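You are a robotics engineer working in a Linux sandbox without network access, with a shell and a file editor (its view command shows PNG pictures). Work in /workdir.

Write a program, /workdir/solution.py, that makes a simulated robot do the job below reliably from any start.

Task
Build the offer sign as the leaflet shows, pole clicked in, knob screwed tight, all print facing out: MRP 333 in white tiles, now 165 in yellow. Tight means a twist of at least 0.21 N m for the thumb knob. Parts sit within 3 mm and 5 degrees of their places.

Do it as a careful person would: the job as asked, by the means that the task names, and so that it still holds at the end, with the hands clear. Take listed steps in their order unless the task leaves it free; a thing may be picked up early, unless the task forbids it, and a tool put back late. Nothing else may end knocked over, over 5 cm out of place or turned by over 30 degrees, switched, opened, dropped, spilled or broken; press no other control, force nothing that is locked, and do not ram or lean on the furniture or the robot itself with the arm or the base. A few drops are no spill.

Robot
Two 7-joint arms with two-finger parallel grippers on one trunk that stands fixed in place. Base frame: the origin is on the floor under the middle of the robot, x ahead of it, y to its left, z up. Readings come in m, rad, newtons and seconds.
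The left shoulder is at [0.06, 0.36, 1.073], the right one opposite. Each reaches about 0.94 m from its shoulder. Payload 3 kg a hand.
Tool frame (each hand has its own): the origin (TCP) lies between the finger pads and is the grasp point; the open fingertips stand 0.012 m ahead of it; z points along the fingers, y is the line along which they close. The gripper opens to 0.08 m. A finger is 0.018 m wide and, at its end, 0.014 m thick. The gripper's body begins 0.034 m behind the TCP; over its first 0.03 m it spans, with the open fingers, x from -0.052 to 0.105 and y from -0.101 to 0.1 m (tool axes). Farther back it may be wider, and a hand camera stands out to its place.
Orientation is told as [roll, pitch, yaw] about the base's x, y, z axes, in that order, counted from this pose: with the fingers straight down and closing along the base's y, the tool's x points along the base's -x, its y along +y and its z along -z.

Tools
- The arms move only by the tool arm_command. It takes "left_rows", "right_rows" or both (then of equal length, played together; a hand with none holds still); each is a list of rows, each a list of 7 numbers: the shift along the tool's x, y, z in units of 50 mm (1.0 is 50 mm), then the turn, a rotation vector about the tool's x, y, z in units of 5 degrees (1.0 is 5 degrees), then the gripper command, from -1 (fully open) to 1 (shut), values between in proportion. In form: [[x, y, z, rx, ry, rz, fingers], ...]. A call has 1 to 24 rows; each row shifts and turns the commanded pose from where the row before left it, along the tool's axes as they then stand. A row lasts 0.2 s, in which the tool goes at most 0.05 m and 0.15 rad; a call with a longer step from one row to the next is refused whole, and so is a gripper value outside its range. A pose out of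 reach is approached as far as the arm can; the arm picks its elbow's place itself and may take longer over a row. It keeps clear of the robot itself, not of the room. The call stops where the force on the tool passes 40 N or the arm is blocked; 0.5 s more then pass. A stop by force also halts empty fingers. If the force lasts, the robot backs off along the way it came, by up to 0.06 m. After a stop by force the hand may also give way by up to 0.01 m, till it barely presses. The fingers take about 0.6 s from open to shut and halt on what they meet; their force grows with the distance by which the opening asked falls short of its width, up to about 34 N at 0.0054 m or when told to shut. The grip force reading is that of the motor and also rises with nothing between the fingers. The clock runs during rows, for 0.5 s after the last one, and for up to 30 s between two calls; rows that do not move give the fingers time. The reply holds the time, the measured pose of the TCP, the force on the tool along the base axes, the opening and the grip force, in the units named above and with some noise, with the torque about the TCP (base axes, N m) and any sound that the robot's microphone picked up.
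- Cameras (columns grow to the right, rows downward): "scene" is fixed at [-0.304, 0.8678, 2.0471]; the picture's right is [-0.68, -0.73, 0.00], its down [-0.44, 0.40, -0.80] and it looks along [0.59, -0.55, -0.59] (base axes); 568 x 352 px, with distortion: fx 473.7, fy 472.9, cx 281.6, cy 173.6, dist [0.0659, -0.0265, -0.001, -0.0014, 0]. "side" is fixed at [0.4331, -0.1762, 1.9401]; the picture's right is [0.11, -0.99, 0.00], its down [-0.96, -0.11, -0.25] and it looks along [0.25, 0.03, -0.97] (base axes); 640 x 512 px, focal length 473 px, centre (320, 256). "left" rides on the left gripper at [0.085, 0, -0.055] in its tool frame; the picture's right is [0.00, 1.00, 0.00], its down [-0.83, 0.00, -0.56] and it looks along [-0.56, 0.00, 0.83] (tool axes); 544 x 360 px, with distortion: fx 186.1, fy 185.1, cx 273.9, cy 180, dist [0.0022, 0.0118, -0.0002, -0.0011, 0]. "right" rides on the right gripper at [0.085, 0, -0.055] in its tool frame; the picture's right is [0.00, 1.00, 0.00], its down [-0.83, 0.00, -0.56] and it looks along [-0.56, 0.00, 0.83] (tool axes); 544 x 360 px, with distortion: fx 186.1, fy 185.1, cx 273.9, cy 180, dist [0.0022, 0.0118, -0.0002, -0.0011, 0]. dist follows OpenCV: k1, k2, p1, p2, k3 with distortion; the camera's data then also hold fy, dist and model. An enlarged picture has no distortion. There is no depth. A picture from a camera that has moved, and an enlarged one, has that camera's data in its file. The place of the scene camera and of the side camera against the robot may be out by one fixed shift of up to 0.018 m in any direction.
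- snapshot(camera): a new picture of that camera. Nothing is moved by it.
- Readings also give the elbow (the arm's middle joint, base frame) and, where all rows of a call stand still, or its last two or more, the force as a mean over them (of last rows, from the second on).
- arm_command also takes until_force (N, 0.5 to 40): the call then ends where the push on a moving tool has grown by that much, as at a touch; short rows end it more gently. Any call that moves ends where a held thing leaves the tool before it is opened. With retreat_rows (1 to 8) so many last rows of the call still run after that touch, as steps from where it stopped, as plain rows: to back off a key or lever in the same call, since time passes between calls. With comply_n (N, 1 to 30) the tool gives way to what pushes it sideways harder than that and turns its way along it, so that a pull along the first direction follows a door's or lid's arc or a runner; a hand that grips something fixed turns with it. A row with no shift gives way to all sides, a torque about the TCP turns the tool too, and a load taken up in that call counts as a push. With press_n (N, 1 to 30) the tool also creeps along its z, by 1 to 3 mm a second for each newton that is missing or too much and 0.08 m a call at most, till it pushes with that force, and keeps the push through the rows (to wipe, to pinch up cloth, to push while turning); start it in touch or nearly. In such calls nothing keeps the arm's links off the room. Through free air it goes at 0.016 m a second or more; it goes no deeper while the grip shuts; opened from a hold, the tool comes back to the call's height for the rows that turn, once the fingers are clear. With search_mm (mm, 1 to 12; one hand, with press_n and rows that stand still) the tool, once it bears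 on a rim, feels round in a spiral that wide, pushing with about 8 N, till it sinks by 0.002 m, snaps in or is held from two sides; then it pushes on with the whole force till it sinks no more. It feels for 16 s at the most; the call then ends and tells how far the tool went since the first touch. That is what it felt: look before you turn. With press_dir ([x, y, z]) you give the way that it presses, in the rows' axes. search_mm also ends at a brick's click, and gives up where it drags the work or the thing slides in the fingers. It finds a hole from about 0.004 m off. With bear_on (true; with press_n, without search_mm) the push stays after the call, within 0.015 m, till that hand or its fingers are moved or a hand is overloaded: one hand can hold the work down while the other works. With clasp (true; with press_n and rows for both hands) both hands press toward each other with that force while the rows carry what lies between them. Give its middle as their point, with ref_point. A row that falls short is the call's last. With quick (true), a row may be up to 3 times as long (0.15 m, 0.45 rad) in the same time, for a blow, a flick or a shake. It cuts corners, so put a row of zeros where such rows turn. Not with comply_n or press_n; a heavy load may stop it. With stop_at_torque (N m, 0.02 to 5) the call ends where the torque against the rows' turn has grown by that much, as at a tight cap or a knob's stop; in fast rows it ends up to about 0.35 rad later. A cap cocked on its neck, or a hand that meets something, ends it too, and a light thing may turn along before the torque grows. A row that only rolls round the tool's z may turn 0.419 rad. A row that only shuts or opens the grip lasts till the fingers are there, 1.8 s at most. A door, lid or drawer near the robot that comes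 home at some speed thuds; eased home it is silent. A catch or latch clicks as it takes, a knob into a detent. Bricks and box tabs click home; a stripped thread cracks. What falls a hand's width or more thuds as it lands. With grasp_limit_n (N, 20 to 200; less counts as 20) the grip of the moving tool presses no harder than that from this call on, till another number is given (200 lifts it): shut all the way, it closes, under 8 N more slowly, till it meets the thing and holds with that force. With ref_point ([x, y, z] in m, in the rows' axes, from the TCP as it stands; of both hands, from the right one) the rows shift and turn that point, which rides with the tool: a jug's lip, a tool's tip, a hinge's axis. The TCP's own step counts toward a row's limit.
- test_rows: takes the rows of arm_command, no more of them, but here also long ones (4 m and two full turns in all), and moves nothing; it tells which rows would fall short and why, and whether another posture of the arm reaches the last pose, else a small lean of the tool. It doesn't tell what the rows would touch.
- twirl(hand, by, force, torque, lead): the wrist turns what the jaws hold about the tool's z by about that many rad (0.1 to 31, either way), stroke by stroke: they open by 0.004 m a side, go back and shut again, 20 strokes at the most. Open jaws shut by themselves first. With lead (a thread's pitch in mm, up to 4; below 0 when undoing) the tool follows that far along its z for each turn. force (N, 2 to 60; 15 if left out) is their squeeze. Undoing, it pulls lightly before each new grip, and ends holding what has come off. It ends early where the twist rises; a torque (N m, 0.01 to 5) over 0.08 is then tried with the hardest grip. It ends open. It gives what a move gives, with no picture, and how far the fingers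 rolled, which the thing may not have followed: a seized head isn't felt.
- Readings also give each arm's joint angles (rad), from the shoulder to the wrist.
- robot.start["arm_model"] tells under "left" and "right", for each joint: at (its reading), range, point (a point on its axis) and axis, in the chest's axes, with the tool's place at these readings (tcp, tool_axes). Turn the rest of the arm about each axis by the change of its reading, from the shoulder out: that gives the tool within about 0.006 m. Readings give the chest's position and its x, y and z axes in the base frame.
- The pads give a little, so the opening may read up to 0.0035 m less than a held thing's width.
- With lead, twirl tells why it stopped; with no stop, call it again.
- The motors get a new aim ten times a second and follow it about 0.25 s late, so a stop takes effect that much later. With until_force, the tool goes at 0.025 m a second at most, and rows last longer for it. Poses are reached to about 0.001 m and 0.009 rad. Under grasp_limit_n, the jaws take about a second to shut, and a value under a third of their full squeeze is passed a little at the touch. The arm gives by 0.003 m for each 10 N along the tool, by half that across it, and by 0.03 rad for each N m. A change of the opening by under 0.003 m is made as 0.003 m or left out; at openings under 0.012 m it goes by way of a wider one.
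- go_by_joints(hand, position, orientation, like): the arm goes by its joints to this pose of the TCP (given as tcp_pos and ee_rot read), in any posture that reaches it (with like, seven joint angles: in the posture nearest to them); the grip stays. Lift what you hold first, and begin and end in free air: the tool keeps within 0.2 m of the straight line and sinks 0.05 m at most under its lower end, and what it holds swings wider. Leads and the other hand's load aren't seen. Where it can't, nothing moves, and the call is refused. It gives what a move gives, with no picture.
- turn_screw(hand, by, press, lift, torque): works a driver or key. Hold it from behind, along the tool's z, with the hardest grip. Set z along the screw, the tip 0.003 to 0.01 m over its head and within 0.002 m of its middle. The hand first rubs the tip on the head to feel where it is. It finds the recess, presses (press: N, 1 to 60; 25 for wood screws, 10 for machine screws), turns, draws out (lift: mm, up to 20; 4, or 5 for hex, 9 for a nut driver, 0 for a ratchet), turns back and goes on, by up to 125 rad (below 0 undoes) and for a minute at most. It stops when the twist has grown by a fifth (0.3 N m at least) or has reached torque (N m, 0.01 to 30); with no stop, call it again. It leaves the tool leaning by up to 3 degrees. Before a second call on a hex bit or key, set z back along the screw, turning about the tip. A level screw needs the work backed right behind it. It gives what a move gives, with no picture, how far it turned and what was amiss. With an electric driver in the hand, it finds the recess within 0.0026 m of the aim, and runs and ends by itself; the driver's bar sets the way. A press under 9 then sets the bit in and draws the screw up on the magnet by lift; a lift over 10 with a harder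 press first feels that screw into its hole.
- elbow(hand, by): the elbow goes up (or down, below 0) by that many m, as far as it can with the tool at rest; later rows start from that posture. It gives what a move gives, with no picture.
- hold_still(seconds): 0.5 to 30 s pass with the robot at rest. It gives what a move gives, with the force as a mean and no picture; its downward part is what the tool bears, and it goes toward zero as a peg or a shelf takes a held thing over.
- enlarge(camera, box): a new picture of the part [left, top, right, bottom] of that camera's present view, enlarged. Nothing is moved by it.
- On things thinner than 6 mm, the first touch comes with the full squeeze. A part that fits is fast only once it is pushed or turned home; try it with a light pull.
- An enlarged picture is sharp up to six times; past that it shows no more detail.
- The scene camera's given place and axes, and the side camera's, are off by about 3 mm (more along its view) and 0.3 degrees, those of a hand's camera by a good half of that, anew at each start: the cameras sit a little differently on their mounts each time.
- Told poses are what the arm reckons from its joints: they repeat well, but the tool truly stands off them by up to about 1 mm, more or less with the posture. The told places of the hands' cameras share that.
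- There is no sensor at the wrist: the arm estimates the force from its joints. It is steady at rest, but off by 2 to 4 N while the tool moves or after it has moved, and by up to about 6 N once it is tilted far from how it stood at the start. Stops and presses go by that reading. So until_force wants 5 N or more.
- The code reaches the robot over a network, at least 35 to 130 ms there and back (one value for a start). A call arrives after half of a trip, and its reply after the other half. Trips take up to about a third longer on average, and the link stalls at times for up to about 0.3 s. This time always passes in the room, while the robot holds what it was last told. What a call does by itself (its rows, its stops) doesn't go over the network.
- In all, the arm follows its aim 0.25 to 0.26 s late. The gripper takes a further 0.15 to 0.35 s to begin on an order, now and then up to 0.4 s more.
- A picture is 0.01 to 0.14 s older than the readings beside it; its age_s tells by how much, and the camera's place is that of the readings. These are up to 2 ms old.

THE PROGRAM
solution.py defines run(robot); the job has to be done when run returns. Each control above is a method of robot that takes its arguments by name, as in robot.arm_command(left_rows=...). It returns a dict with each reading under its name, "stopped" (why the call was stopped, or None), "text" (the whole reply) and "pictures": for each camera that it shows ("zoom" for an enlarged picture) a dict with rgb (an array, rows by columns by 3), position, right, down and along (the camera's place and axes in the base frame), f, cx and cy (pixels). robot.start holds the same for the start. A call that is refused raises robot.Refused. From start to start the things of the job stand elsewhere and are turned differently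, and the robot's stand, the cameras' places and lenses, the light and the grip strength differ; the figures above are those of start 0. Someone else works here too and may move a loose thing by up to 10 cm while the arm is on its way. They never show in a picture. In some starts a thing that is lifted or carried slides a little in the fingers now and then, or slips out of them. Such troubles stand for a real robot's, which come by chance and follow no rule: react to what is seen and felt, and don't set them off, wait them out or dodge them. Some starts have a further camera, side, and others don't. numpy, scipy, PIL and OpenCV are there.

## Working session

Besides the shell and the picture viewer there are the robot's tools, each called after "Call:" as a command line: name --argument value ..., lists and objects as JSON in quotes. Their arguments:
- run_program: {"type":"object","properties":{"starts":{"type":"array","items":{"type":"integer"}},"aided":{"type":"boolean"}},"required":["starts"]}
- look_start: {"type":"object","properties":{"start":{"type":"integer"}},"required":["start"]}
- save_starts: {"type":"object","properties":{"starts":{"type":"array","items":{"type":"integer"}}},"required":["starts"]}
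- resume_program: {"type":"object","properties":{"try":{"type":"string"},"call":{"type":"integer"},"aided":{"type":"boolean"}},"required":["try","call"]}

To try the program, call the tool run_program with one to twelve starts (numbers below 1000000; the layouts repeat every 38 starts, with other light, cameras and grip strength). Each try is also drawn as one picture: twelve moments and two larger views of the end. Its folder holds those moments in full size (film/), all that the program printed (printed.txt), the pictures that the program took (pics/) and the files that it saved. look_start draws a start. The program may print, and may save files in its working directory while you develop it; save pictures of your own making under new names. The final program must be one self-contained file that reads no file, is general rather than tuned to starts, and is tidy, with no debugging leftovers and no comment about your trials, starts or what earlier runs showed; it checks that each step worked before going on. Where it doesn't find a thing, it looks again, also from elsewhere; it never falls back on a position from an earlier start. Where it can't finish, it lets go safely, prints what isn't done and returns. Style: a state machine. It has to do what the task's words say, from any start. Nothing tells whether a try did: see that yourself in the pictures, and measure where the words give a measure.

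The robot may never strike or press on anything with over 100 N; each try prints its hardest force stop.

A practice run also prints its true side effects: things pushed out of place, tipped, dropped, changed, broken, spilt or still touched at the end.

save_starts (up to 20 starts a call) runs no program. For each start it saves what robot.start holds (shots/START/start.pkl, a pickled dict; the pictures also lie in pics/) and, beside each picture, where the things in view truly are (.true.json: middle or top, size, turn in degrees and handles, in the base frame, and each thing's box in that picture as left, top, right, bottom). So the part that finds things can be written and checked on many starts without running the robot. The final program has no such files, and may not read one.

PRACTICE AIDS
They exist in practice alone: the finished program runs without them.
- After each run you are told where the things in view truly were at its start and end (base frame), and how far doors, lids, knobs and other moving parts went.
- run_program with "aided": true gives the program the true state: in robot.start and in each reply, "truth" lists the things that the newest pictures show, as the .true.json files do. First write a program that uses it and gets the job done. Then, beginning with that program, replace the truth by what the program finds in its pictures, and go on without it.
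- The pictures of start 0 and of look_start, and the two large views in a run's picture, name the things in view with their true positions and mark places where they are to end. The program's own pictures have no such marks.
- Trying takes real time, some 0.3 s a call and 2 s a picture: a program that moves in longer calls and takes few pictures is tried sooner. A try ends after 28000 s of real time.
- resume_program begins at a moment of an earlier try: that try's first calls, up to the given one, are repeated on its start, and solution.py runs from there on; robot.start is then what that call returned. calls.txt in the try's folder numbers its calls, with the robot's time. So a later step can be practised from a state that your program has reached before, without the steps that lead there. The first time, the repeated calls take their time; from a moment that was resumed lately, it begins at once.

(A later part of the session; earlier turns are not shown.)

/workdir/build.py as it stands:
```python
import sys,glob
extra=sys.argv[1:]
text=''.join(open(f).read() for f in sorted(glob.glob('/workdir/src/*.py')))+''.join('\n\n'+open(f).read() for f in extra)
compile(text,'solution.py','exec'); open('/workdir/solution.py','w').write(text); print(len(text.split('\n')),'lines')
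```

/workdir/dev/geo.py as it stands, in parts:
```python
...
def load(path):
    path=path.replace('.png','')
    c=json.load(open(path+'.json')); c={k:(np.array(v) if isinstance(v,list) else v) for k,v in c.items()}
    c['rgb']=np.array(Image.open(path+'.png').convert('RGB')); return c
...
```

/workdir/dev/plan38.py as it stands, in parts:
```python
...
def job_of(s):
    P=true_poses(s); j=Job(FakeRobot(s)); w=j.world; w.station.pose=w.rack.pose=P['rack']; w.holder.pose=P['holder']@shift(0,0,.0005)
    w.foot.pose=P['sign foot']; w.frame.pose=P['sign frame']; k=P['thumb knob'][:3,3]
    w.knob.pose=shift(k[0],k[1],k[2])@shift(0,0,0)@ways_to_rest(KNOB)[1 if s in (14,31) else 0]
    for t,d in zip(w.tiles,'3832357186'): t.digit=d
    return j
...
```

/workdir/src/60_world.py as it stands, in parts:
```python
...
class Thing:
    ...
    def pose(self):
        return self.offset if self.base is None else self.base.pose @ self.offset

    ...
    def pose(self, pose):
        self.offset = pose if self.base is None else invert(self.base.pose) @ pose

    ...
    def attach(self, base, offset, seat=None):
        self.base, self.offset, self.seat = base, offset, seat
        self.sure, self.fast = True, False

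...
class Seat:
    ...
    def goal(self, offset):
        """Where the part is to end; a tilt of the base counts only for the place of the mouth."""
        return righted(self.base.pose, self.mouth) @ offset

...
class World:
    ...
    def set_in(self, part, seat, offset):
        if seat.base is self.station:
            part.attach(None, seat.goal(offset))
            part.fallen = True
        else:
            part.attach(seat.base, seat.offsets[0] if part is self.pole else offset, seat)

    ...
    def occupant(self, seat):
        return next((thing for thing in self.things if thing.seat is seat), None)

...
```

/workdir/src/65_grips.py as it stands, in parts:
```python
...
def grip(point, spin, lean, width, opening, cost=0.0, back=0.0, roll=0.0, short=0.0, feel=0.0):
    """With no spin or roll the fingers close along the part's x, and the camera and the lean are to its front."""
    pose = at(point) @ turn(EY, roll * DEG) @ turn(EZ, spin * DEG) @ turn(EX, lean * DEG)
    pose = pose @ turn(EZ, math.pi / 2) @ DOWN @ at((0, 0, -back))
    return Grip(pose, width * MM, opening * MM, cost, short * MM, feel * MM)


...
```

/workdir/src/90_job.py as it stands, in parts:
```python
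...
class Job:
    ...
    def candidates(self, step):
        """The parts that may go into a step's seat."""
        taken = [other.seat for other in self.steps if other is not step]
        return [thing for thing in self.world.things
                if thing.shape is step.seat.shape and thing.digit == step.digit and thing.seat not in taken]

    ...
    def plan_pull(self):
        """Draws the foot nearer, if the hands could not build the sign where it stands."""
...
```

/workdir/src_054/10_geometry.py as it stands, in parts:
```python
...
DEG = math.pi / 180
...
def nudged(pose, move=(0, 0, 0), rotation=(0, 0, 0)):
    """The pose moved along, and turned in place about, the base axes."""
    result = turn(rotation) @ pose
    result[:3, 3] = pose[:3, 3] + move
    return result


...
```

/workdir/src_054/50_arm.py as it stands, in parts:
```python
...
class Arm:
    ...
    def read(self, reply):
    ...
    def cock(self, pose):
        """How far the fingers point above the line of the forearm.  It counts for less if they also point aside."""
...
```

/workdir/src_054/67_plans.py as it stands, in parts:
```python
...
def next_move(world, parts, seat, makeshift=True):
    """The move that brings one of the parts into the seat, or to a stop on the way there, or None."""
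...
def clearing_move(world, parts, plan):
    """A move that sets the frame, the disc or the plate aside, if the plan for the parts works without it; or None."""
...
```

```bash
cd /workdir && ls runs/057_start287 && cat dev/trace.py dev/state.py dev/fk.py && cat mkres.py && grep -n "#35[0-9]\|#36[0-9]\|#37[0-9]" runs/057_start287/log.txt | cut -c1-260
```

```text
calls.txt
film
film.png
find01.pkl
find02.pkl
find03.pkl
find04.pkl
log.txt
o001_find_tile_rack.jpg
o002_find_parts_holder.jpg
o003_find_foot.jpg
o004_find_frame.jpg
o005_find_tile_rack.jpg
o006_find_tile_rack.jpg
o007_find_parts_holder.jpg
o008_find_parts_holder.jpg
o009_find_foot.jpg
o010_find_foot.jpg
o011_find_frame.jpg
o012_find_frame.jpg
o013_find_knob.jpg
o014_find_knob.jpg
o015_find_knob.jpg
o016_pole.jpg
o017_pole.jpg
o018_foot.jpg
o019_side_foot.jpg
o020_held_pole.jpg
o021_foot.jpg
o022_pole.jpg
o023_frame.jpg
o024_frame.jpg
o025_pole.jpg
o026_held_frame.jpg
o027_pole.jpg
o028_frame.jpg
o029_knob.jpg
o030_knob.jpg
o031_frame.jpg
o032_side_frame.jpg
o033_stud.jpg
o034_held_knob.jpg
o035_frame.jpg
o036_knob.jpg
o037_frame.jpg
o038_knob.jpg
o039_yellow_tile.jpg
o040_yellow_tile.jpg
o041_frame.jpg
o042_held_yellow_tile.jpg
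o043_frame.jpg
o044_yellow_tile.jpg
o045_yellow_tile.jpg
o046_yellow_tile.jpg
o047_yellow_tile.jpg
o048_yellow_tile.jpg
o049_tumble_yellow_tile.jpg
o050_tumble_yellow_tile.jpg
o051_yellow_tile.jpg
o052_yellow_tile.jpg
o053_held_yellow_tile.jpg
o054_yellow_tile.jpg
o055_yellow_tile.jpg
o056_frame.jpg
o057_side_frame.jpg
o058_held_yellow_tile.jpg
o059_frame.jpg
o060_yellow_tile.jpg
o061_yellow_tile.jpg
o062_yellow_tile.jpg
o063_frame.jpg
o064_held_yellow_tile.jpg
o065_frame.jpg
o066_yellow_tile.jpg
o067_white_tile.jpg
o068_white_tile.jpg
o069_white_tile.jpg
o070_white_tile.jpg
o071_white_tile.jpg
o072_white_tile.jpg
pics
printed.txt
solution.py
state0004.pkl
state0010.pkl
state0016.pkl
state0023.pkl
state0028.pkl
state0033.pkl
state0037.pkl
state0048.pkl
state0081.pkl
state0082.pkl
state0111.pkl
state0112.pkl
state0143.pkl
state0162.pkl
state0192.pkl
state0200.pkl
state0217.pkl
state0231.pkl
state0258.pkl
state0290.pkl
state0299.pkl
state0327.pkl
state0335.pkl
state0347.pkl
state0351.pkl
tum01.pkl
tum02.pkl
import time as _time, pickle as _pickle
from PIL import Image
np.set_printoptions(precision=1,suppress=True,linewidth=200)
_log=open('log.txt','w'); _S={'calls':0,'truth':[],'time':0,'n':0,'t0':_time.time()}
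def log(*a): print(*a,file=_log,flush=True)
def ps(T): return '[%.1f %.1f %.1f] h%.1f t%.1f'%(*T[:3,3]/MM,heading_of(T)/DEG,tilt_of(T)/DEG)
def snap(name,views,items,gain=1.5):
    ims=[]
    for view in views:
        im=np.clip(view.rgb*float(gain),0,255).astype(np.uint8).copy()
        for shape,pose in items:
            p,t=shape.outline(pose,view.eye); s=view.sees(p,items)
            for u in view.project(p[s])[0]: cv2.circle(im,(int(round(u[0]*16)),int(round(u[1]*16))),10,(255,60,255),-1,cv2.LINE_AA,4)
        ims.append(cv2.resize(im,(544,358)) if im.shape[:2]!=(358,544) else im)
    _S['n']+=1; f=f'o{_S["n"]:03d}_{name.replace(" ","_")}.jpg'; Image.fromarray(np.hstack(ims)).save(f,quality=85); return f[:4]
_call=Arm.call
def call(self,control,**k):
    _S['calls']+=1; r=_call(self,control,**k); _S['time']=r.get('time',_S['time'])
    if r.get('truth'): _S['truth']=r['truth']
    extra=[l for l in r.get('text','').split('\n') if l.startswith(('heard','stopped','fingers rolled'))]
    _S['text']=[l for l in r.get('text','').split('\n') if not l.startswith(('left_','right_','time','chest'))]
    if 'left_joint angles' in r: _S['q']={h:r[h+'_joint angles'] for h in('left','right')}
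    extra=[l.replace('the force on the tool changed by as much as was asked','touch')[:60] for l in extra]
    if extra: log('      ',self.side,control,'#%d'%_S['calls'],extra,r.get(self.side+'_wrist_force'),r.get(self.side+'_finger_gap'))
    return r
Arm.call=call
def truth_error(thing,pose):
    key={'foot':'sign foot','pole':'sign pole','frame':'sign frame','knob':'thumb knob','disc':'offer disc','tile rack':'tile holder','parts holder':'sign parts holder'}.get(thing.name,thing.name).split()
    m=carry(pose,thing.shape.middle); c=[t for t in _S['truth'] if all(k in t['name'] for k in key) and 'centre' in t]
    if not c: return ''
    t=min(c,key=lambda t:np.linalg.norm(m-t['centre'])); return ' err %s h%.0f tilt%s'%((m-t['centre'])/MM,wrapped(heading_of(pose)-(t.get('yaw',0)+90)*DEG)/DEG,t.get('tilt'))
_fit=fit
def fit(*a,**k):
    _S['fit']=_fit(*a,**k); _S.setdefault('scores',[]).append(_S['fit'].score); return _S['fit']
_measure=Eyes.measure
def measure(self,thing,views,freedom):
    before=thing.pose; ok=_measure(self,thing,views,freedom); m=_S['fit']
    f=snap(thing.name,views,[(thing.shape,m.pose)])
    log('     ',f,'fit',thing.name,'%.2f'%m.score,'moved',(carry(m.pose,thing.shape.middle)-carry(before,thing.shape.middle))/MM,'%.1fdeg'%(angle_between(before,m.pose)/DEG),truth_error(thing,m.pose),'' if ok else 'FAILED'); return ok
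Eyes.measure=measure
_observe_load=Eyes.observe_load
def observe_load(self,arm,views):
    thing=self.world.load_of(arm); before=thing.pose; _S['scores']=[]
    try: _observe_load(self,arm,views)
    finally:
        f=snap('held '+thing.name,views,[thing.body]); sc=_S['scores']
        log('     ',f,'held',thing.name,len(views),'%.2f/%.2f/%.2f'%(sc[0],max(sc[1:-1]),sc[-1]),'moved',(thing.middle-carry(before,thing.shape.middle))/MM,'%.1fdeg'%(angle_between(before,thing.pose)/DEG),truth_error(thing,thing.pose))
_stud=Eyes.centre_on_stud
def centre_on_stud(self,views):
    before=self.world.frame.pose; _stud(self,views); m=_S['fit']
    log('     ',snap('stud',views,[(STUD,m.pose)]),'stud %.2f'%m.score,(m.pose-before@invert(at(FRAME_ON_POLE)))[:3,3]/MM)
Eyes.centre_on_stud=centre_on_stud
_side=Eyes.side_view
def side_view(self,holder,seat):
    v=_side(self,holder,seat); a=self.world.other(holder)
    if v is None: log('      NO SIDE VIEW %.2f'%_S['fit'].score); return v
    f=snap('side '+seat.base.name,[v],[seat.base.body]); d=seat.mouth-v.eye
    log('     ',f,'side %.2f'%_S['fit'].score,'bias',(v.eye-a.camera()[:3,3])/MM,'span %.0f slant %.0f yaw %.0f'%(np.linalg.norm(d)/MM,math.degrees(math.acos(-unit(d)[2])),math.degrees(math.atan2(d[1],d[0])))); return v
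Eyes.side_view=side_view
Eyes.observe_load=observe_load
_press=Arm.press
def press(self,force,**k):
    z=self.pose[:3,3].copy(); _press(self,force,**k); log('      press',force,k,(self.pose[:3,3]-z)/MM,_S['text'])
Arm.press=press
_go=Arm.go
def go(self,*goals,**k):
    try: _go(self,*goals,**k)
    except Setback:
        g=goals[-1]; log('      go failed',self.side,g[:3,3]/MM,'miss',(self.pose[:3,3]-g[:3,3])/MM,'%.1fdeg'%(angle_between(self.pose,g)/DEG),'spare %.0f twist %.0f swing'%(self.spare_reach(g)/MM,self.twist(g)/DEG),swing_of(g)/DEG,'q',np.round(_S['q'][self.side],2).tolist()); raise
Arm.go=go
_find=Eyes.find
def find_(self,thing,spots,views):
    t0=_time.time(); m=_find(self,thing,spots,views)
    if thing.shape in(KNOB,*CARDS,POLE):
        _S['nf']=_S.get('nf',0)+1; w=self.world
        _pickle.dump({'name':thing.name,'spots':spots,'views':[(v.rgb,v.camera,v.focal,v.centre+.5,v.white,v.blockers[0][1]) for v in views],'others':[(t.name,t.pose) for t in w.things if t.known and t not in w.family(thing)],'truth':_S['truth']},open('find%02d.pkl'%_S['nf'],'wb'))
    if m.pose is None: log('      find',thing.name,'nothing'); return m
    f=snap('find '+thing.name,views[-2:],[(self.world.whole(thing),m.pose)])
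    log('     ',f,'find',thing.name,'%.2f'%m.score,ps(m.pose),truth_error(thing,m.pose),'%.0fs'%(_time.time()-t0)); return m
Eyes.find=find_
_look_for=Eyes.look_for
def look_for(self,thing,*a):
    ok=_look_for(self,thing,*a)
    if ok or _S['fit'].score>.25: log('      look_for',thing.name,ok,'%.2f'%_S['fit'].score,truth_error(thing,_S['fit'].pose))
    return ok
Eyes.look_for=look_for
def _traced(name):
    inner=getattr(Job,name)
    def outer(self,*a):
        note=''
        if name=='approach':
            m=self.move; z=(m.part.pose@m.grip.pose)[:3,2]; note='%s %s %s lean %.0f cost %.2f -> %s'%(m.arm.side,m.part.name,m.part.digit or '',math.degrees(math.acos(min(1,-z[2]))),m.cost,m.seat.base.name if m.seat else 'FISH')+(' MAKESHIFT at %s y%s z%s w%.0f put lean %.0f'%(m.grip.pose[:3,3]/MM,m.grip.pose[:3,1],m.grip.pose[:3,2],m.grip.width/MM,math.degrees(math.acos(min(1,-(m.seat.goal(m.offset)@m.grip.pose)[2,2]))) if m.seat else 0) if m.grip.cost>2 else '')
        if name=='search': note=a[0].name
        if name=='drag': note=self.pull/MM
        if name not in('choose','secure','plan_move'): log('#%d %.0fs/%.0fs'%(_S['calls'],_S['time'],_time.time()-_S['t0']),name,note)
        if name=='choose':
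            _S['saves']=_S.get('saves',{}); _S['saves'][_S['calls']]=1; save(self,'state%04d.pkl'%_S['calls'])
        try: r=inner(self,*a)
        except Setback as e: log('   SETBACK',e,'height %.1f'%(self.height()/MM) if name=='insert' else ''); raise
        except Exception: log('   CRASH',__import__('traceback').format_exc()); raise
        if name=='grasp': log('      gap %.1f'%(self.move.arm.gap/MM))
        if name in('insert','start_knob'): log('      height %.1f'%(self.height()/MM),self.move.arm.force)
        if name=='read_tiles': log('      ',[t.digit for t in self.world.tiles])
        if name=='verify': p=self.world.occupant(self.step.seat); a,b,c=p.seat.misfit(p.offset); log('      misfit %.1f %.1f %.1f'%(a/MM,b/MM,c/DEG))
        return r
    outer.__name__=name; setattr(Job,name,outer)
for _n in 'calibrate choose survey search read_tiles plan_pull plan_move approach grasp drag carry align insert start_knob click release lay_down secure tighten press_home verify inspect recover give_up finish'.split():
    if hasattr(Job,_n): _traced(_n)
_tumble=tumble
def tumble(shape,poses,views,others,chance):
    t0=_time.time(); ms=_tumble(shape,poses,views,others,chance); thing=_S['sought']; w=_S['world']; _S['nt']=_S.get('nt',0)+1
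    _pickle.dump({'name':thing.name,'digit':thing.digit,'far':len(poses)>20000,'target':_S['target'],'first':poses[0],'views':[(v.rgb,v.camera,v.focal,v.centre+.5,v.white,v.blockers[0][1]) for v in views],'others':[(t.name,t.pose) for t in w.things if t.known and t is not thing],'truth':_S['truth']},open('tum%02d.pkl'%_S['nt'],'wb'))
    if not ms: log('      tumble nothing'); return ms
    f=snap('tumble '+thing.name,views,[(shape,ms[0].pose)])
    log('     ',f,'tum%02d'%_S['nt'],'far' if len(poses)>20000 else 'close',len(views),' '.join('%.2f'%m.score for m in ms[:4]),'at',carry(ms[0].pose,shape.middle)/MM,'y',ms[0].pose[:3,1],'z',ms[0].pose[:3,2],truth_error(thing,ms[0].pose),'%.0fs'%(_time.time()-t0)); return ms
_examine=Eyes.examine
def examine(self,part,pose):
    _S.update(sought=part,world=self.world,target=carry(pose,part.shape.middle)); return _examine(self,part,pose)
Eyes.examine=examine
_look_round=Eyes.look_round
def look_round(self,part,target):
    _S.update(sought=part,world=self.world,target=target); ok=_look_round(self,part,target)
    log('      look_round',ok,'%.2f'%_S['fit'].score,truth_error(part,part.pose) if ok else ''); return ok
Eyes.look_round=look_round
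_replan=Job.replan
def replan(self):
    r=_replan(self); log('      replan',r,self.move.seat and self.move.seat.base.name,'cost %.2f'%self.move.cost); return r
Job.replan=replan
def save(job,f):
    w=job.world; seats=[s.seat for s in job.steps]
    if any(w.load_of(a) for a in job.arms): return
    code=lambda s:None if s is None else seats.index(s) if s in seats else (w.things.index(s.base),s.offsets[0],s.entry/MM,s.tip/MM)
    _pickle.dump({'things':[dict(vars(t),shape=None,base=w.things.index(t.base) if t.base else None,seat=code(t.seat)) for t in w.things],
      'arms':[{k:v for k,v in vars(a).items() if k not in('robot','grip')} for a in job.arms],'job':{k:getattr(job,k) for k in('foot_placed','knob_sought','drags')}},open(f,'wb'))
def restore(job,f):
    d=_pickle.load(open(f,'rb')); w=job.world; seats=[s.seat for s in job.steps]
    for t,v in zip(w.things,d['things']):
        s=v['seat']; vars(t).update(v,shape=t.shape,base=None if v['base'] is None else w.things[v['base']],seat=None if s is None else seats[s] if isinstance(s,int) else Seat(w.things[s[0]],t.shape,*s[1:]))
    for a,v in zip(job.arms,d['arms']): vars(a).update(v)
    vars(job).update(d['job']); return job
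def resume(robot,start,f,call):
    robot.start=_pickle.load(open(f'/workdir/shots/{start%38}/start.pkl','rb')); job=restore(Job(robot),f); job.calibrate=job.choose; _S['calls']=call; return job
_route0=World.route
def route0(self,arm,goal):
    way=_route0(self,arm,goal)
    if self.load_of(arm): log('      way',[(carry(invert(self.station.pose),p[:3,3])/MM).round(0).astype(int).tolist() for p in [arm.aim,*way]])
    return way
World.route=route0
exec(open('/workdir/dev/core.py').read())
class _R:
    Refused=Exception
    def __init__(s,start): s.start=pickle.load(open(f'/workdir/shots/{start%38}/start.pkl','rb'))
_t=open('/workdir/dev/trace.py').read(); import pickle as _pickle; exec(_t[_t.index('def restore'):_t.index('def resume')])
def job_at(run,call):
    return restore(Job(_R(int(run.split('start')[1]))),f'/workdir/runs/{run}/state{call:04d}.pkl')
def view_of(run,n,arm,gap=80):
    v=loadv(f'/workdir/runs/{run}/pics/{n:03d}_zoom',invert(arm.told_mount)@arm.mount,white=arm.white)
    v.tool=v.camera@invert(arm.mount); v.blockers=[(finger_shape(gap),v.tool)]; return v
exec(open('/workdir/dev/core.py').read())
def fk(model,q,chest):
    P=np.array(model['point'])+chest; A=np.array(model['axis']); T=np.eye(4); pts=[]; axs=[]
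    for p,a,at_,qi in zip(P,A,model['at'],q):
        pts.append(carry(T,p)); axs.append(T[:3,:3]@a); T=T@shift(*p)@turn(a,qi-at_)@shift(*-p)
    tool=shift(*(np.array(model['tcp'])+chest)); tool[:3,:3]=np.array(model['tool_axes']).T
    return np.array(pts),np.array(axs),T@tool
if __name__=='__main__':
    np.set_printoptions(precision=3)
    d=pickle.load(open('shots/19/start.pkl','rb')); R=type('R',(),{'start':d})
    for side,q in(('right',[-0.11,1.17,0.2,0.87,-0.55,0.45,-2.66]),('right',[0.84,0.48,-0.92,1.66,0.74,1.23,-1.78]),('left',[0.37,-0.03,0.06,2.33,-0.5,0.43,0.83]),('right',[0.49,0.27,-0.28,1.77,-0.02,0.78,0.24])):
        arm=Arm(R,side); p,a,T=fk(d['arm_model'][side],q,np.array(d['chest position']))
        print('tcp',T[:3,3],'z',T[:3,2],'\n elbow',p[3],'bend',p[5],'axis6',a[5],'fore',a[4]); print(' model',arm.forearm(T)[:2].ravel())
        roll=carry(T,(0,0,-WRIST_LENGTH)); out=roll-arm.shoulder
        for i in range(4):
            side_=unit(np.cross(out,T[:3,2])); bend=roll-WRIST_OFFSET*np.cross(T[:3,2],side_)
            span=min(np.linalg.norm(bend-arm.shoulder),UPPER_ARM+FOREARM-1e-4); o=unit(bend-arm.shoulder); along=(UPPER_ARM**2-FOREARM**2+span**2)/(2*span)
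            elbow=arm.shoulder+o*along+unit(EZ-o*o[2])*math.sqrt(max(UPPER_ARM**2-along**2,0))
            f=unit(bend-elbow); up=unit(EZ-f*f[2]); out=f*math.cos(.2116)-up*math.sin(.2116)
            print('  it',i,'elbow',elbow,'bend',bend,'axis6',side_,'fore',out)
"""python3 mkres.py RUN:CALL:STEPS ... [dev/extras...]: builds solution.py to resume at any of these and stop once STEPS steps are done"""
import sys,subprocess
cases=[(r,int(c),int(n)) for r,c,n in (a.split(':') for a in sys.argv[1:] if ':' in a)]
open('/workdir/dev/_r.py','w').write(f'''
def run(robot):
    def off(case):
        d=_pickle.load(open('/workdir/runs/%s/state%04d.pkl'%case[:2],'rb'))
        return sum(np.linalg.norm(a['pose'][:3,3]-robot.start[a['side']+'_tcp_pos']) for a in d['arms'])
    name,call,n=min({cases},key=off)
    job=resume(robot,int(name.split("start")[1].split("_")[0]),'/workdir/runs/%s/state%04d.pkl'%(name,call),call)
    inner=job.choose
    def choose():
        return None if n<11 and sum(map(job.done,job.steps))>=n else inner()
    job.choose=job.calibrate=choose; job.run()
''')
subprocess.run(['python3','build.py','dev/trace.py',*[a for a in sys.argv[1:] if ':' not in a],'dev/_r.py'])
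192:#351 696s/730s approach left white tile 3 lean 42 cost 1.21 -> frame
195:#357 702s/734s grasp 
197:#365 710s/740s carry 
201:#370 720s/752s recover 
203:#372 722s/754s carry 
207:#375 726s/759s recover 
209:#377 728s/761s carry 
```

```bash
cd /workdir && sed -n 170,240p runs/057_start287/log.txt | cut -c1-330; python3 - <<'E'
import pickle
d=pickle.load(open('/workdir/shots/21/start.pkl','rb'))
for s in('left','right'):
    m=d['arm_model'][s]; print(s,m['range'],m['at'])
E
```

```text
      way [[-114, 24, 95], [-28, 87, 126], [359, -19, 151], [390, 62, 167]]
#316 656s/693s align 
      o063 fit frame 0.37 moved [-1.8  0.7 -0.2] 0.4deg  err [-0.1 -0.5  0.1] h-0 tilt0 
      o064 held yellow tile 1 0.86/0.86/0.67 moved [ 0.2 -0.2 -0.1] 0.5deg  err [-0.6 -0.6  1.3] h1 tilt0
#324 661s/699s insert 
      height 8.8 [ 2.9 -0.2  2.2]
#325 663s/701s release 
#327 666s/705s press_home 
#334 675s/714s verify 
      o065 fit frame 0.57 moved [ 1.9 -0.2 -1.2] 0.7deg  err [ 1.5 -0.7 -0.8] h0 tilt0 
      o066 fit yellow tile 0.89 moved [-2.2  0.7  1.2] 0.5deg  err [-0.2 -0.7  0.4] h1 tilt0 
      misfit 2.3 1.2 0.5
#335 675s/715s approach left white tile 3 lean 28 cost 1.06 -> frame
      o067 fit white tile 0.90 moved [-0.6  0.   0.1] 0.4deg  err [-0.4 -0.3  1.6] h0 tilt0 
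      o068 fit white tile 0.82 moved [ 0.3  0.2 -0.1] 0.1deg  err [-0.1 -0.2  1.5] h0 tilt0 
#341 682s/720s grasp 
       left arm_command #345 ['stopped in row 4 (left hand): the held thing left the tool; '] [1.2, -1.6, -0.3] 0.0
   SETBACK the white tile did not come free 
#345 687s/724s recover 
#347 689s/725s search white tile
      o069 fit white tile 0.23 moved [0.1 0.5 8.9] 0.6deg  err [ 117.5 -203.6  132.2] h1 tilt0 FAILED
      o070 fit white tile 0.90 moved [-0.9  0.6  0.3] 1.1deg  err [-0.7 -0.7  1.8] h0 tilt0 
#351 696s/730s approach left white tile 3 lean 42 cost 1.21 -> frame
      o071 fit white tile 0.88 moved [-0.7  0.5 -0.3] 0.4deg  err [-0.5 -0.9  1.3] h0 tilt0 
      o072 fit white tile 0.79 moved [ 0.2  0.4 -0. ] 0.2deg  err [-0.4 -0.5  1.3] h0 tilt0 
#357 702s/734s grasp 
      gap 28.6
#365 710s/740s carry 
      way [[-115, -36, 78], [-67, -9, 95], [-5, -6, 137], [294, 59, 216], [318, 82, 210]]
      go failed left [ 663.5  -83.3 1085.7] miss [-48.4 138.8 -26.9] 6.5deg spare 138 twist 90 swing [  1. -42.   0.] q [1.19, 0.49, -0.65, 1.58, 2.84, -0.58, -2.34]
   SETBACK the left arm fell short 
#370 720s/752s recover 
      replan False frame cost 2.65
#372 722s/754s carry 
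      way [[179, 34, 182], [279, 69, 215], [318, 82, 210]]
      go failed left [ 663.5  -83.3 1085.7] miss [-43.2 119.1 -23.8] 6.6deg spare 138 twist 90 swing [  1. -42.   0.] q [1.18, 0.52, -0.62, 1.52, 2.84, -0.57, -2.31]
   SETBACK the left arm fell short 
#375 726s/759s recover 
      replan False frame cost 5.05
#377 728s/761s carry 
      way [[199, 39, 186], [268, 69, 216], [318, 82, 210]]
      go failed left [ 663.5  -83.3 1085.7] miss [-38.4 108.2 -20.8] 6.9deg spare 138 twist 90 swing [  1. -42.   0.] q [1.18, 0.54, -0.62, 1.48, 2.83, -0.58, -2.29]
   SETBACK the left arm fell short 
#380 732s/765s recover 
      replan False frame cost 7.45
#382 734s/767s carry 
      way [[210, 44, 189], [278, 68, 216], [318, 82, 210]]
      go failed left [ 663.5  -83.3 1085.7] miss [-36.4 100.  -19.4] 6.9deg spare 138 twist 90 swing [  1. -42.   0.] q [1.17, 0.56, -0.61, 1.46, 2.84, -0.58, -2.28]
   SETBACK the left arm fell short 
#385 737s/772s recover 
      replan False frame cost 9.85
#387 740s/774s carry 
      way [[218, 46, 190], [252, 58, 229], [318, 82, 210]]
      go failed left [ 663.5  -83.3 1085.7] miss [-35.2  95.3 -13.6] 7.4deg spare 138 twist 90 swing [  1. -42.   0.] q [1.18, 0.56, -0.61, 1.45, 2.83, -0.57, -2.26]
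   SETBACK the left arm fell short 
#390 743s/779s recover 
      replan False frame cost 12.25
#392 745s/781s carry 
      way [[223, 47, 196], [280, 73, 222], [318, 82, 210]]
      go failed left [ 663.5  -83.3 1085.7] miss [-31.2  88.1 -11.5] 8.0deg spare 138 twist 90 swing [  1. -42.   0.] q [1.16, 0.57, -0.59, 1.42, 2.83, -0.58, -2.27]
   SETBACK the left arm fell short 
#395 749s/786s recover 
      replan False frame cost 14.65
#397 751s/788s carry 
      way [[230, 50, 198], [273, 66, 222], [318, 82, 210]]
      go failed left [ 663.5  -83.3 1085.7] miss [-30.9  82.5  -9.9] 8.3deg spare 138 twist 90 swing [  1. -42.   0.] q [1.17, 0.57, -0.59, 1.41, 2.82, -0.57, -2.25]
   SETBACK the left arm fell short 
#400 755s/793s recover 
      replan False frame cost 17.05
#402 757s/796s carry 
      way [[235, 52, 200], [275, 66, 223], [318, 82, 210]]
left [[-2.86234, 2.86234], [-1.72788, 1.72788], [-2.86234, 2.86234], [0.10472, 3.03687], [-2.86234, 2.86234], [-0.57596, 3.12414], [-3.64774, 2.07694]] [0.06528, -0.10053, 0.07906, 1.88792, 0.00995, 1.35385, 0.14294]
right [[-2.86234, 2.86234], [-1.72788, 1.72788], [-2.86234, 2.86234], [0.10472, 3.03687], [-2.86234, 2.86234], [-0.57596, 3.12414], [-3.64774, 2.07694]] [0.11729, -0.35099, 0.1042, 2.3178, 0.03875, 1.17321, 0.19984]
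```

```bash
cd /workdir && sed -n 350,385p runs/057_start287/calls.txt | cut -c1-220; ls runs | tail -50; ls runs/054_start278
```

```text
350 696.5 s arm_command
351 696.6 s enlarge
352 698.1 s arm_command
353 699.3 s arm_command
354 699.4 s enlarge
355 699.6 s enlarge
356 701.9 s arm_command
357 702.1 s enlarge
358 702.9 s arm_command
359 703.7 s arm_command
360 704.5 s arm_command
361 705.3 s arm_command
362 706.1 s arm_command
363 707.3 s arm_command
364 708.5 s arm_command
365 710.0 s arm_command
366 713.1 s arm_command
367 714.6 s arm_command
368 717.5 s arm_command
369 719.0 s arm_command
370 719.8 s arm_command
371 721.0 s hold_still
372 722.1 s hold_still
373 724.1 s arm_command
374 724.9 s arm_command
375 725.8 s arm_command
376 726.9 s hold_still
377 728.0 s hold_still
378 730.0 s arm_command
379 730.8 s arm_command
380 731.6 s arm_command
381 732.7 s hold_still
382 733.8 s hold_still
383 735.7 s arm_command
384 736.5 s arm_command
385 737.4 s arm_command
047_start246
047_start247
047_start248
047_start249
047_start250
047_start251
048_start244
049_start252
049_start253
049_start254
049_start255
049_start256
049_start257
049_start258
049_start259
049_start260
049_start261
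049_start262
049_start263
050_start256
051_start266
051_start267
051_start268
051_start269
051_start270
051_start271
051_start272
051_start273
051_start274
051_start275
051_start276
051_start277
052_start268
053_start268
054_start278
054_start279
054_start280
054_start281
054_start282
054_start283
054_start284
054_start285
054_start286
054_start287
054_start288
054_start289
056_start287
057_start278
057_start284
057_start287
calls.txt
film
film.png
pics
printed.txt
solution.py
```

```bash
cd /workdir && tail -42 runs/057_start287/log.txt | cut -c1-300; tail -30 runs/057_start287/calls.txt; cat dev/plan38.py; grep -l "fell short" runs/*/printed.txt | tr '\n' ' '
```

```text
      way [[249, 55, 204], [282, 68, 226], [318, 82, 210]]
      go failed left [ 663.5  -83.3 1085.7] miss [-26.6  65.8  -3.2] 9.4deg spare 138 twist 90 swing [  1. -42.   0.] q [1.15, 0.6, -0.57, 1.35, 2.82, -0.58, -2.22]
   SETBACK the left arm fell short 
#420 778s/821s recover 
      replan False frame cost 26.65
#422 781s/823s carry 
      way [[252, 56, 207], [285, 69, 220], [318, 82, 210]]
      go failed left [ 663.5  -83.3 1085.7] miss [-25.1  62.4  -3.3] 9.7deg spare 138 twist 90 swing [  1. -42.   0.] q [1.15, 0.61, -0.57, 1.34, 2.82, -0.58, -2.21]
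   SETBACK the left arm fell short 
#425 784s/828s recover 
      replan False frame cost 29.05
#427 786s/830s carry 
      way [[255, 57, 206], [287, 70, 220], [318, 82, 210]]
      go failed left [ 663.5  -83.3 1085.7] miss [-24.7  58.5  -3.6] 10.0deg spare 138 twist 90 swing [  1. -42.   0.] q [1.15, 0.61, -0.56, 1.33, 2.82, -0.58, -2.2]
   SETBACK the left arm fell short 
#430 790s/835s recover 
      replan False frame cost 31.45
#432 792s/837s carry 
      way [[259, 58, 206], [277, 65, 228], [318, 82, 210]]
      go failed left [ 663.5  -83.3 1085.7] miss [-23.6  56.8  -0.1] 10.6deg spare 138 twist 90 swing [  1. -42.   0.] q [1.16, 0.62, -0.57, 1.33, 2.81, -0.57, -2.19]
   SETBACK the left arm fell short 
#435 796s/842s recover 
      replan False frame cost 33.85
#437 798s/844s carry 
      way [[261, 59, 209], [290, 71, 222], [318, 82, 210]]
      go failed left [ 663.5  -83.3 1085.7] miss [-23.5  54.6  -0.5] 10.6deg spare 138 twist 90 swing [  1. -42.   0.] q [1.16, 0.62, -0.57, 1.32, 2.81, -0.58, -2.19]
   SETBACK the left arm fell short 
#440 802s/849s recover 
      replan False frame cost 36.25
#442 804s/851s carry 
      way [[263, 59, 209], [291, 71, 222], [318, 82, 210]]
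      go failed left [ 663.5  -83.3 1085.7] miss [-23.   51.8  -0.6] 11.2deg spare 138 twist 90 swing [  1. -42.   0.] q [1.16, 0.62, -0.56, 1.32, 2.81, -0.56, -2.18]
   SETBACK the left arm fell short 
#445 807s/855s recover 
#447 810s/857s give_up 
      way [[266, 59, 209], [265, 22, 204], [262, -3, 70], [260, -41, 63]]
      go failed left [539.8 -25.4 939.1] miss [ 77.6  -3.1 140.4] 47.7deg spare 187 twist 84 swing [-0. -0.  0.] q [1.17, 0.56, -0.54, 1.4, 2.8, -0.58, -2.18]
       left arm_command #452 ['stopped in row 14 (left hand): touch; the commanded pose now'] [1.8, 0.1, 1.3] 0.0286
#454 826s/876s finish 
      go failed left [ 531.2  475.3 1227.8] miss [  48.  -500.9 -112.5] 1.1deg spare 351 twist 17 swing [ -7.7 -47.1   0. ] q [1.4, 0.46, -0.74, 1.52, 2.83, -0.58, -2.19]
      go failed left [ 380.  500. 1160.] miss [ 160.3 -424.5  -42. ] 42.6deg spare 326 twist 21 swing [ 0. -0.  0.] q [1.58, 0.16, -0.96, 1.84, 2.8, -0.57, -2.39]
      go failed left [ 380.  500. 1160.] miss [ 145.3 -386.   -43.5] 40.5deg spare 326 twist 21 swing [ 0. -0.  0.] q [2.1, 0.09, -1.52, 1.94, 2.86, -0.57, -2.51]
435 795.7 s arm_command
436 796.9 s hold_still
437 798.0 s hold_still
438 800.0 s arm_command
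439 800.8 s arm_command
440 801.6 s arm_command
441 802.7 s hold_still
442 803.8 s hold_still
443 805.7 s arm_command
444 806.5 s arm_command
445 807.4 s arm_command
446 808.5 s hold_still
447 809.6 s hold_still
448 812.1 s arm_command
449 812.9 s arm_command
450 813.9 s arm_command
451 819.3 s arm_command
452 822.8 s arm_command
453 824.3 s arm_command
454 825.9 s arm_command
455 827.9 s arm_command
456 828.7 s arm_command
457 829.5 s arm_command
458 830.8 s arm_command
459 831.9 s arm_command
460 832.9 s arm_command
461 834.0 s arm_command
462 834.8 s arm_command
463 835.6 s arm_command
464 836.4 s arm_command
exec(open('/workdir/dev/core.py').read()); use('survey11')
def job_of(s):
    P=true_poses(s); j=Job(FakeRobot(s)); w=j.world; w.station.pose=w.rack.pose=P['rack']; w.holder.pose=P['holder']@shift(0,0,.0005)
    w.foot.pose=P['sign foot']; w.frame.pose=P['sign frame']; k=P['thumb knob'][:3,3]
    w.knob.pose=shift(k[0],k[1],k[2])@shift(0,0,0)@ways_to_rest(KNOB)[1 if s in (14,31) else 0]
    for t,d in zip(w.tiles,'3832357186'): t.digit=d
    return j
def desc(p,start):
    z=(start@p.grip.pose)[:3,2]; return '%s%2.0f/%.1f%s'%(p.arm.side[0].upper(),math.degrees(math.acos(min(1,-z[2]))),p.cost,'M' if p.grip.cost>2 else 'e' if p.grip.short>.008 else ' ')
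if __name__=='__main__':
  for s in map(int,sys.argv[1:]):
    t0=time.time(); j=job_of(s); w=j.world; arms=j.arms
    j.knob_sought=True; j.plan_pull(); d=j.pull; P=1; w.foot.pose=nudged(w.foot.pose,d); t1=time.time()
    out=['%2d d%3.0f,%3.0f%s tw%s'%(s,-d[0]/MM,d[1]/MM,'' if P else '!',twirl_stand(arms,w.foot.pose@at((0,0,12+54.5+118.9)))[0].side[0])]
    for st in j.steps:
        while not w.occupant(st.seat):
            m=next_move(w,j.candidates(st),st.seat) or clearing_move(w,j.candidates(st),partial(next_move,w,j.candidates(st),st.seat))
            if not m: out.append('--NONE--'); j.candidates(st)[0].attach(st.seat.base,st.seat.offsets[0],st.seat); break
            out.append(desc(m,m.part.pose)+('' if m.seat is st.seat else '>'))
            w.set_in(m.part,m.seat,m.offset)
    print(' '.join(out),'%.0f+%.0fs'%(t1-t0,time.time()-t1),flush=True)
runs/015_start37/printed.txt runs/028_start0/printed.txt runs/028_start1/printed.txt runs/029_start2/printed.txt runs/032_start57/printed.txt runs/033_start11/printed.txt runs/033_start7/printed.txt runs/036_start139/printed.txt runs/039_start167/printed.txt runs/043_start196/printed.txt runs/047_start248/printed.txt runs/051_start268/printed.txt runs/054_start288/printed.txt runs/057_start287/printed.txt 
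```

```bash
cd /workdir && cp -r src src_057 && cat dev/core.py | head -40 && cat > dev/cock38.py <<'E'
exec(open('/workdir/dev/plan38.py').read().split("if __name__")[0])
for s in map(int,sys.argv[1:]):
    j=job_of(s); w=j.world; j.knob_sought=True; j.plan_pull(); w.foot.pose=nudged(w.foot.pose,j.pull); out=['%2d'%s]
    for st in j.steps:
        while not w.occupant(st.seat):
            m=next_move(w,j.candidates(st),st.seat) or clearing_move(w,j.candidates(st),partial(next_move,w,j.candidates(st),st.seat))
            if not m: out.append('--NONE--'); j.candidates(st)[0].attach(st.seat.base,st.seat.offsets[0],st.seat); break
            a,b=m.part.pose@m.grip.pose,m.seat.goal(m.offset)@m.grip.pose
            out.append('%s%.0f:%.0f,%.0f'%(m.arm.side[0].upper(),math.degrees(math.acos(min(1,-a[2,2]))),m.arm.cock(a)/DEG,m.arm.cock(b)/DEG)+('' if m.seat is st.seat else '>'))
            w.set_in(m.part,m.seat,m.offset)
    print(' '.join(out),flush=True)
E
python3 build.py; (python3 dev/cock38.py $(seq 0 18) > v/cock_a.txt & python3 dev/cock38.py $(seq 19 37) > v/cock_b.txt; wait); cat v/cock_a.txt v/cock_b.txt
```

```text
# loads the src modules into one namespace for offline work
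import glob,json,pickle,os
from PIL import Image,ImageDraw
for _f in sorted(glob.glob('/workdir/src/*.py')):
    exec(compile(open(_f).read(),_f,'exec'),globals())
np.set_printoptions(precision=2,suppress=True,linewidth=160)
def cam_of(c):
    T=np.eye(4); T[:3,:3]=Rotation.from_matrix(np.array([c['right'],c['down'],c['along']]).T).as_matrix(); T[:3,3]=c['position']; return T
def loadv(path,C=np.eye(4),**kw):
    path=path.replace('.png','');c=json.load(open(path+'.json'))
    return View(np.array(Image.open(path+'.png').convert('RGB')),cam_of(c)@C,c['f'],(c['cx'],c['cy']),**kw)
def overlay(view,items,k=2,gain=1.0):
    im=cv2.resize(np.clip(view.rgb*float(gain),0,255).astype(np.uint8),None,fx=k,fy=k,interpolation=cv2.INTER_CUBIC)
    for shape,pose in items:
        p,t=shape.outline(pose,view.eye); s=view.sees(p,items)
        for u in view.project(p[s])[0]:
            cv2.circle(im,tuple(int(round(((x+0.5)*k-0.5)*16)) for x in u),int(8*k),(255,60,255),-1,cv2.LINE_AA,4)
    return im
def tool_of(r,h):
    T=np.eye(4); T[:3,:3]=Rotation.from_euler('xyz',r[h+'_ee_rot']).as_matrix()@np.diag([-1.,1,-1]); T[:3,3]=r[h+'_tcp_pos']; return T
def mount_of(start,h):
    d=pickle.load(open(f'/workdir/shots/{start}/start.pkl','rb'))
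    return invert(tool_of(d,h))@cam_of(d['pictures'][h])
def rectify(view,pose,axis,level,us,vs,k=8,gain=1.0,grid=10):
    """picture of the plane coordinate[axis]=level of the pose; us,vs ranges in mm; second axis points up"""
    U,V=np.meshgrid(np.arange(us[0],us[1],1/k),np.arange(vs[1],vs[0],-1/k))
    p=np.insert(np.stack([U,V],-1),axis,level,axis=2)*MM
    px=view.project(carry(pose,p))[0].astype(np.float32)
    im=cv2.remap(np.clip(view.rgb*float(gain),0,255).astype(np.uint8),px,None,cv2.INTER_CUBIC)
    if grid:
        for u in range(int(math.ceil(us[0]/grid))*grid,int(us[1]),grid):
            for v in range(int(math.ceil(vs[0]/grid))*grid,int(vs[1]),grid): cv2.circle(im,(int((u-us[0])*k),int((vs[1]-v)*k)),1,(255,0,255),-1)
            cv2.putText(im,str(u),(int((u-us[0])*k)-8,10),0,.35,(255,255,0))
        for v in range(int(math.ceil(vs[0]/grid))*grid,int(vs[1]),grid): cv2.putText(im,str(v),(0,int((vs[1]-v)*k)+3),0,.35,(255,255,0))
    return im
def use(name):
    exec(compile(open(f'/workdir/dev/{name}.py').read().split('\nif __name__')[0],name,'exec'),globals())
2937 lines
 0 R20:-50,-68 R17:-46,-57 R10:-29,-70 L28:-19,-38 L0:-65,-60> L28:-19,-43 L28:-15,-48 L28:-8,-48 R28:-34,-37 R35:-42,-26 R18:-55,-74 R0:-54,-81
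 1 R10:-56,-63 R9:-53,-65 R27:-32,-78 L28:-13,-36 L0:-56,-53> L28:-13,-40 L28:-9,-45 L28:-3,-44 L28:-7,-48 L28:-14,-53 R18:-46,-75 R0:-49,-81
 2 R20:-47,-52 R17:-50,-57 R20:-43,-61 L28:-14,-39 L0:-58,-57> L28:-14,-44 L28:-15,-49 L28:-9,-47 L28:-7,-51 L0:-50,-50> L28:-9,-55 R27:-52,-86 R27:-61,-91
 3 R20:-47,-71 R9:-62,-65 R10:-37,-70 L28:-15,-36 L0:-60,-57> L28:-15,-41 L28:-14,-46 L28:-7,-44 L28:-8,-48 L0:-52,-49> L28:-7,-52 R18:-52,-76 R0:-54,-81
 4 R20:-41,-58 R17:-43,-62 R27:-32,-65 L28:-9,-27 L0:-53,-51> L28:-9,-31 L28:-11,-34 L28:-5,-35 L28:-3,-38 L28:-8,-41 R27:-47,-70 R9:-52,-80
 5 R10:-55,-63 R9:-75,-66 R40:-110,-79 L28:-11,-32 L0:-54,-52> L28:-11,-36 L28:-10,-41 L28:-3,-41 L28:-5,-44 L28:-10,-48 R18:-45,-74 R0:-48,-80
 6 R30:-84,-56 R18:-71,-69 R20:-53,-55 L28:-9,-20 L42:10,-1 L28:-14,-24 L28:-7,-28 L28:-3,-29 L28:-5,-31 L9:-77,-81 R18:-52,-69
 7 R10:-52,-66 R17:-38,-56 R10:-23,-68 L28:-6,-34 L42:11,-23 L28:-8,-43 L28:-2,-42 L28:0,-45 L28:-5,-49 L0:-61,-75 R18:-50,-80
 8 R10:-52,-71 R9:-49,-66 R10:-42,-71 L28:-7,-29 L28:-13,-33 L28:-6,-37 L28:-0,-37 L28:-2,-40 L28:-8,-44 L9:-59,-75 R0:-46,-79
 9 R10:-60,-61 R9:-53,-63 R10:-47,-70 L28:-15,-51 R42:-20,-2 L49:22,-45 R28:-30,-30 R28:-44,-29 L49:29,-52 R18:-50,-81 R0:-50,-83
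10 R20:-74,-64 R17:-77,-64 L0:-48,-74 L28:-6,-21 L42:14,-5 L28:-10,-27 L28:-5,-29 L28:0,-31 L28:-2,-34 L0:-56,-71 R9:-48,-75
11 R10:-60,-72 R0:-81,-76 R10:-34,-72 L28:-15,-40 L35:-14,-37 L28:-10,-52 L28:-4,-50 R28:-30,-33 R28:-44,-31 R9:-47,-77 R0:-49,-79
12 R20:-47,-58 R17:-52,-63 R20:-47,-61 L28:-14,-29 L0:-58,-57> L28:-14,-33 L28:-15,-37 L28:-9,-37 L28:-7,-40 L0:-50,-50> L28:-9,-44 R27:-49,-74 R18:-57,-78
13 R20:-48,-61 R9:-61,-68 R10:-48,-70 L28:-17,-29 L0:-62,-58> L28:-17,-32 L28:-13,-35 L28:-6,-38 L28:-10,-40 L28:-17,-43 R18:-53,-69 R0:-54,-79
14 R20:-75,-53 R17:-40,-59 R40:-94,25> R40:-91,-20 L28:-6,-36 L0:-48,-47> L28:-6,-40 L28:-10,-45 L28:-5,-44 L28:0,-47 L28:-2,-51 L0:-58,-71 L18:-58,-67
15 R10:-52,-64 R17:-38,-54 R10:-53,-66 L28:-6,-37 L0:-48,-47> L28:-6,-42 L28:-8,-46 L28:-2,-45 L28:0,-48 R28:-46,-30 L0:-61,-72 R18:-50,-83
16 R20:-50,-46 R9:-60,-64 R27:-38,-70 L28:-19,-48 L0:-65,-60> L28:-19,-55 L49:18,-39 L35:3,-50 R35:-26,-20 R35:-42,-18 R18:-55,-80 R0:-54,-83
17 R20:-36,-54 R17:-38,-59 R20:-22,-56 L28:-6,-37 L28:-10,-41 L28:-8,-46 L28:-2,-45 L28:0,-49 L28:-5,-53 L0:-61,-78 L27:-52,-69
18 R20:-77,-62 L10:-67,-89 R20:-23,-63 L28:-6,-21 L28:-8,-24 L28:-10,-27 L28:-5,-29 L28:0,-31 L28:-2,-34 L0:-59,-73 R9:-48,-77
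19 R30:-30,-48 R17:-50,-66 R40:-28,-54 L28:-14,-28 L0:-58,-57> L28:-14,-31 L28:-16,-35 L28:-9,-36 L28:-7,-39 L49:20,-15 R27:-51,-76 R18:-59,-79
20 R20:-48,-65 R9:-81,-67 R44:18,-100> R50:-13,-88 L28:-17,-32 L0:-62,-58> L28:-17,-36 L28:-13,-40 L28:-6,-40 L28:-10,-44 L35:-7,-38 R18:-53,-71 R46:-100,-25
21 R0:-63,-71 R0:-57,-72 R10:-51,-65 L28:-7,-38 L28:-14,-43 L28:-2,-49 L28:3,-47 L28:-2,-51 R28:-32,-28 R0:-38,-77 R0:-43,-76
22 R20:-36,-54 R17:-38,-59 R20:-19,-66 L28:-6,-30 L28:-10,-34 L28:-8,-38 L28:-2,-38 L28:0,-41 L28:-5,-44 L0:-61,-78 R9:-48,-79
23 R20:-47,-71 R17:-48,-54 R10:-34,-70 L28:-15,-36 L0:-60,-57> L28:-15,-41 L28:-14,-46 L28:-7,-45 L28:-8,-48 L0:-52,-49> L28:-7,-53 R18:-52,-76 R0:-54,-81
24 R0:-63,-70 R0:-58,-71 R20:-36,-58 L28:-3,-20 L28:-8,-23 L28:-5,-26 L28:0,-28 L28:3,-31 L28:-3,-33 R0:-40,-78 R0:-44,-73
25 R10:-77,-64 R9:-55,-66 R10:-44,-70 L28:-11,-32 L0:-54,-52> L28:-11,-36 L28:-10,-41 L28:-3,-40 L28:-5,-44 L28:-10,-47 R18:-45,-75 R0:-49,-81
26 R10:-58,-63 R9:-53,-65 R10:-34,-68 L28:-13,-41 R42:-26,-8 L28:-9,-53 L28:-3,-50 L28:-7,-55 R28:-36,-30 R18:-48,-78 R9:-53,-81
27 R0:-64,-67 R0:-57,-68 R10:-47,-65 L28:-7,-35 L28:-14,-39 L28:-2,-44 L28:3,-43 L28:-2,-46 R28:-32,-29 R0:-38,-74 R0:-43,-73
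28 R20:-47,-72 R9:-62,-64 R10:-50,-70 L28:-15,-37 L0:-60,-57> L28:-15,-42 L28:-14,-47 L28:-7,-46 L28:-8,-50 L0:-52,-49> L28:-7,-54 R18:-51,-76 R0:-53,-81
29 R20:-48,-72 R9:-61,-66 R10:-53,-71 L28:-17,-39 L0:-62,-58> L28:-17,-43 L28:-13,-49 L28:-6,-47 L28:-10,-52 R42:-24,-12 R18:-53,-76 R0:-54,-82
30 R20:-74,-52 R17:-41,-58 R20:-24,-65 L28:-6,-33 L0:-48,-47> L28:-6,-37 L28:-10,-42 L28:-5,-41 L28:0,-44 L28:-2,-48 L0:-56,-70 L18:-56,-67
31 R20:-40,-55 R17:-43,-60 R40:-79,16> R40:-97,-16 L28:-9,-35 L0:-53,-51> L28:-9,-39 L28:-11,-44 L28:-5,-43 L28:-3,-46 L28:-8,-50 L18:-58,-69 R36:-60,-83
32 R20:-47,-60 R17:-50,-65 R20:-22,-55 L28:-14,-27 L0:-59,-57> L28:-14,-31 L28:-16,-34 L28:-9,-35 L28:-7,-38 L49:20,-14 R27:-51,-72 R18:-59,-76
33 R30:-32,-48 R17:-53,-66 R20:-31,-56 L28:-14,-26 L0:-57,-57> L28:-14,-29 L28:-18,-33 L28:-11,-34 L28:-7,-36 L0:-50,-50> L28:-11,-39 R27:-50,-73 R18:-57,-77
34 R0:-63,-72 R0:-52,-73 L0:-38,-77 L28:-5,-30 L28:-11,-34 L28:-3,-38 L28:2,-38 L28:1,-41 L28:-6,-45 L0:-63,-73 R0:-43,-76
35 R10:-60,-62 R9:-53,-64 R10:-29,-70 L28:-15,-49 R35:-28,-13 L49:22,-42 R28:-30,-31 R28:-44,-29 L49:29,-50 R27:-54,-80 R0:-50,-84
36 R0:-64,-69 R0:-58,-70 R0:-44,-74 L28:-7,-35 L28:-14,-40 L28:-2,-45 L28:3,-43 L28:-2,-47 R28:-32,-29 R0:-39,-75 R0:-44,-74
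37 R0:-63,-65 R0:-57,-66 R0:-34,-69 L28:-7,-38 L0:-47,-45> L28:-7,-42 L28:-2,-47 L28:3,-46 L28:-2,-49 R28:-32,-26 R0:-38,-71 R0:-43,-71
```

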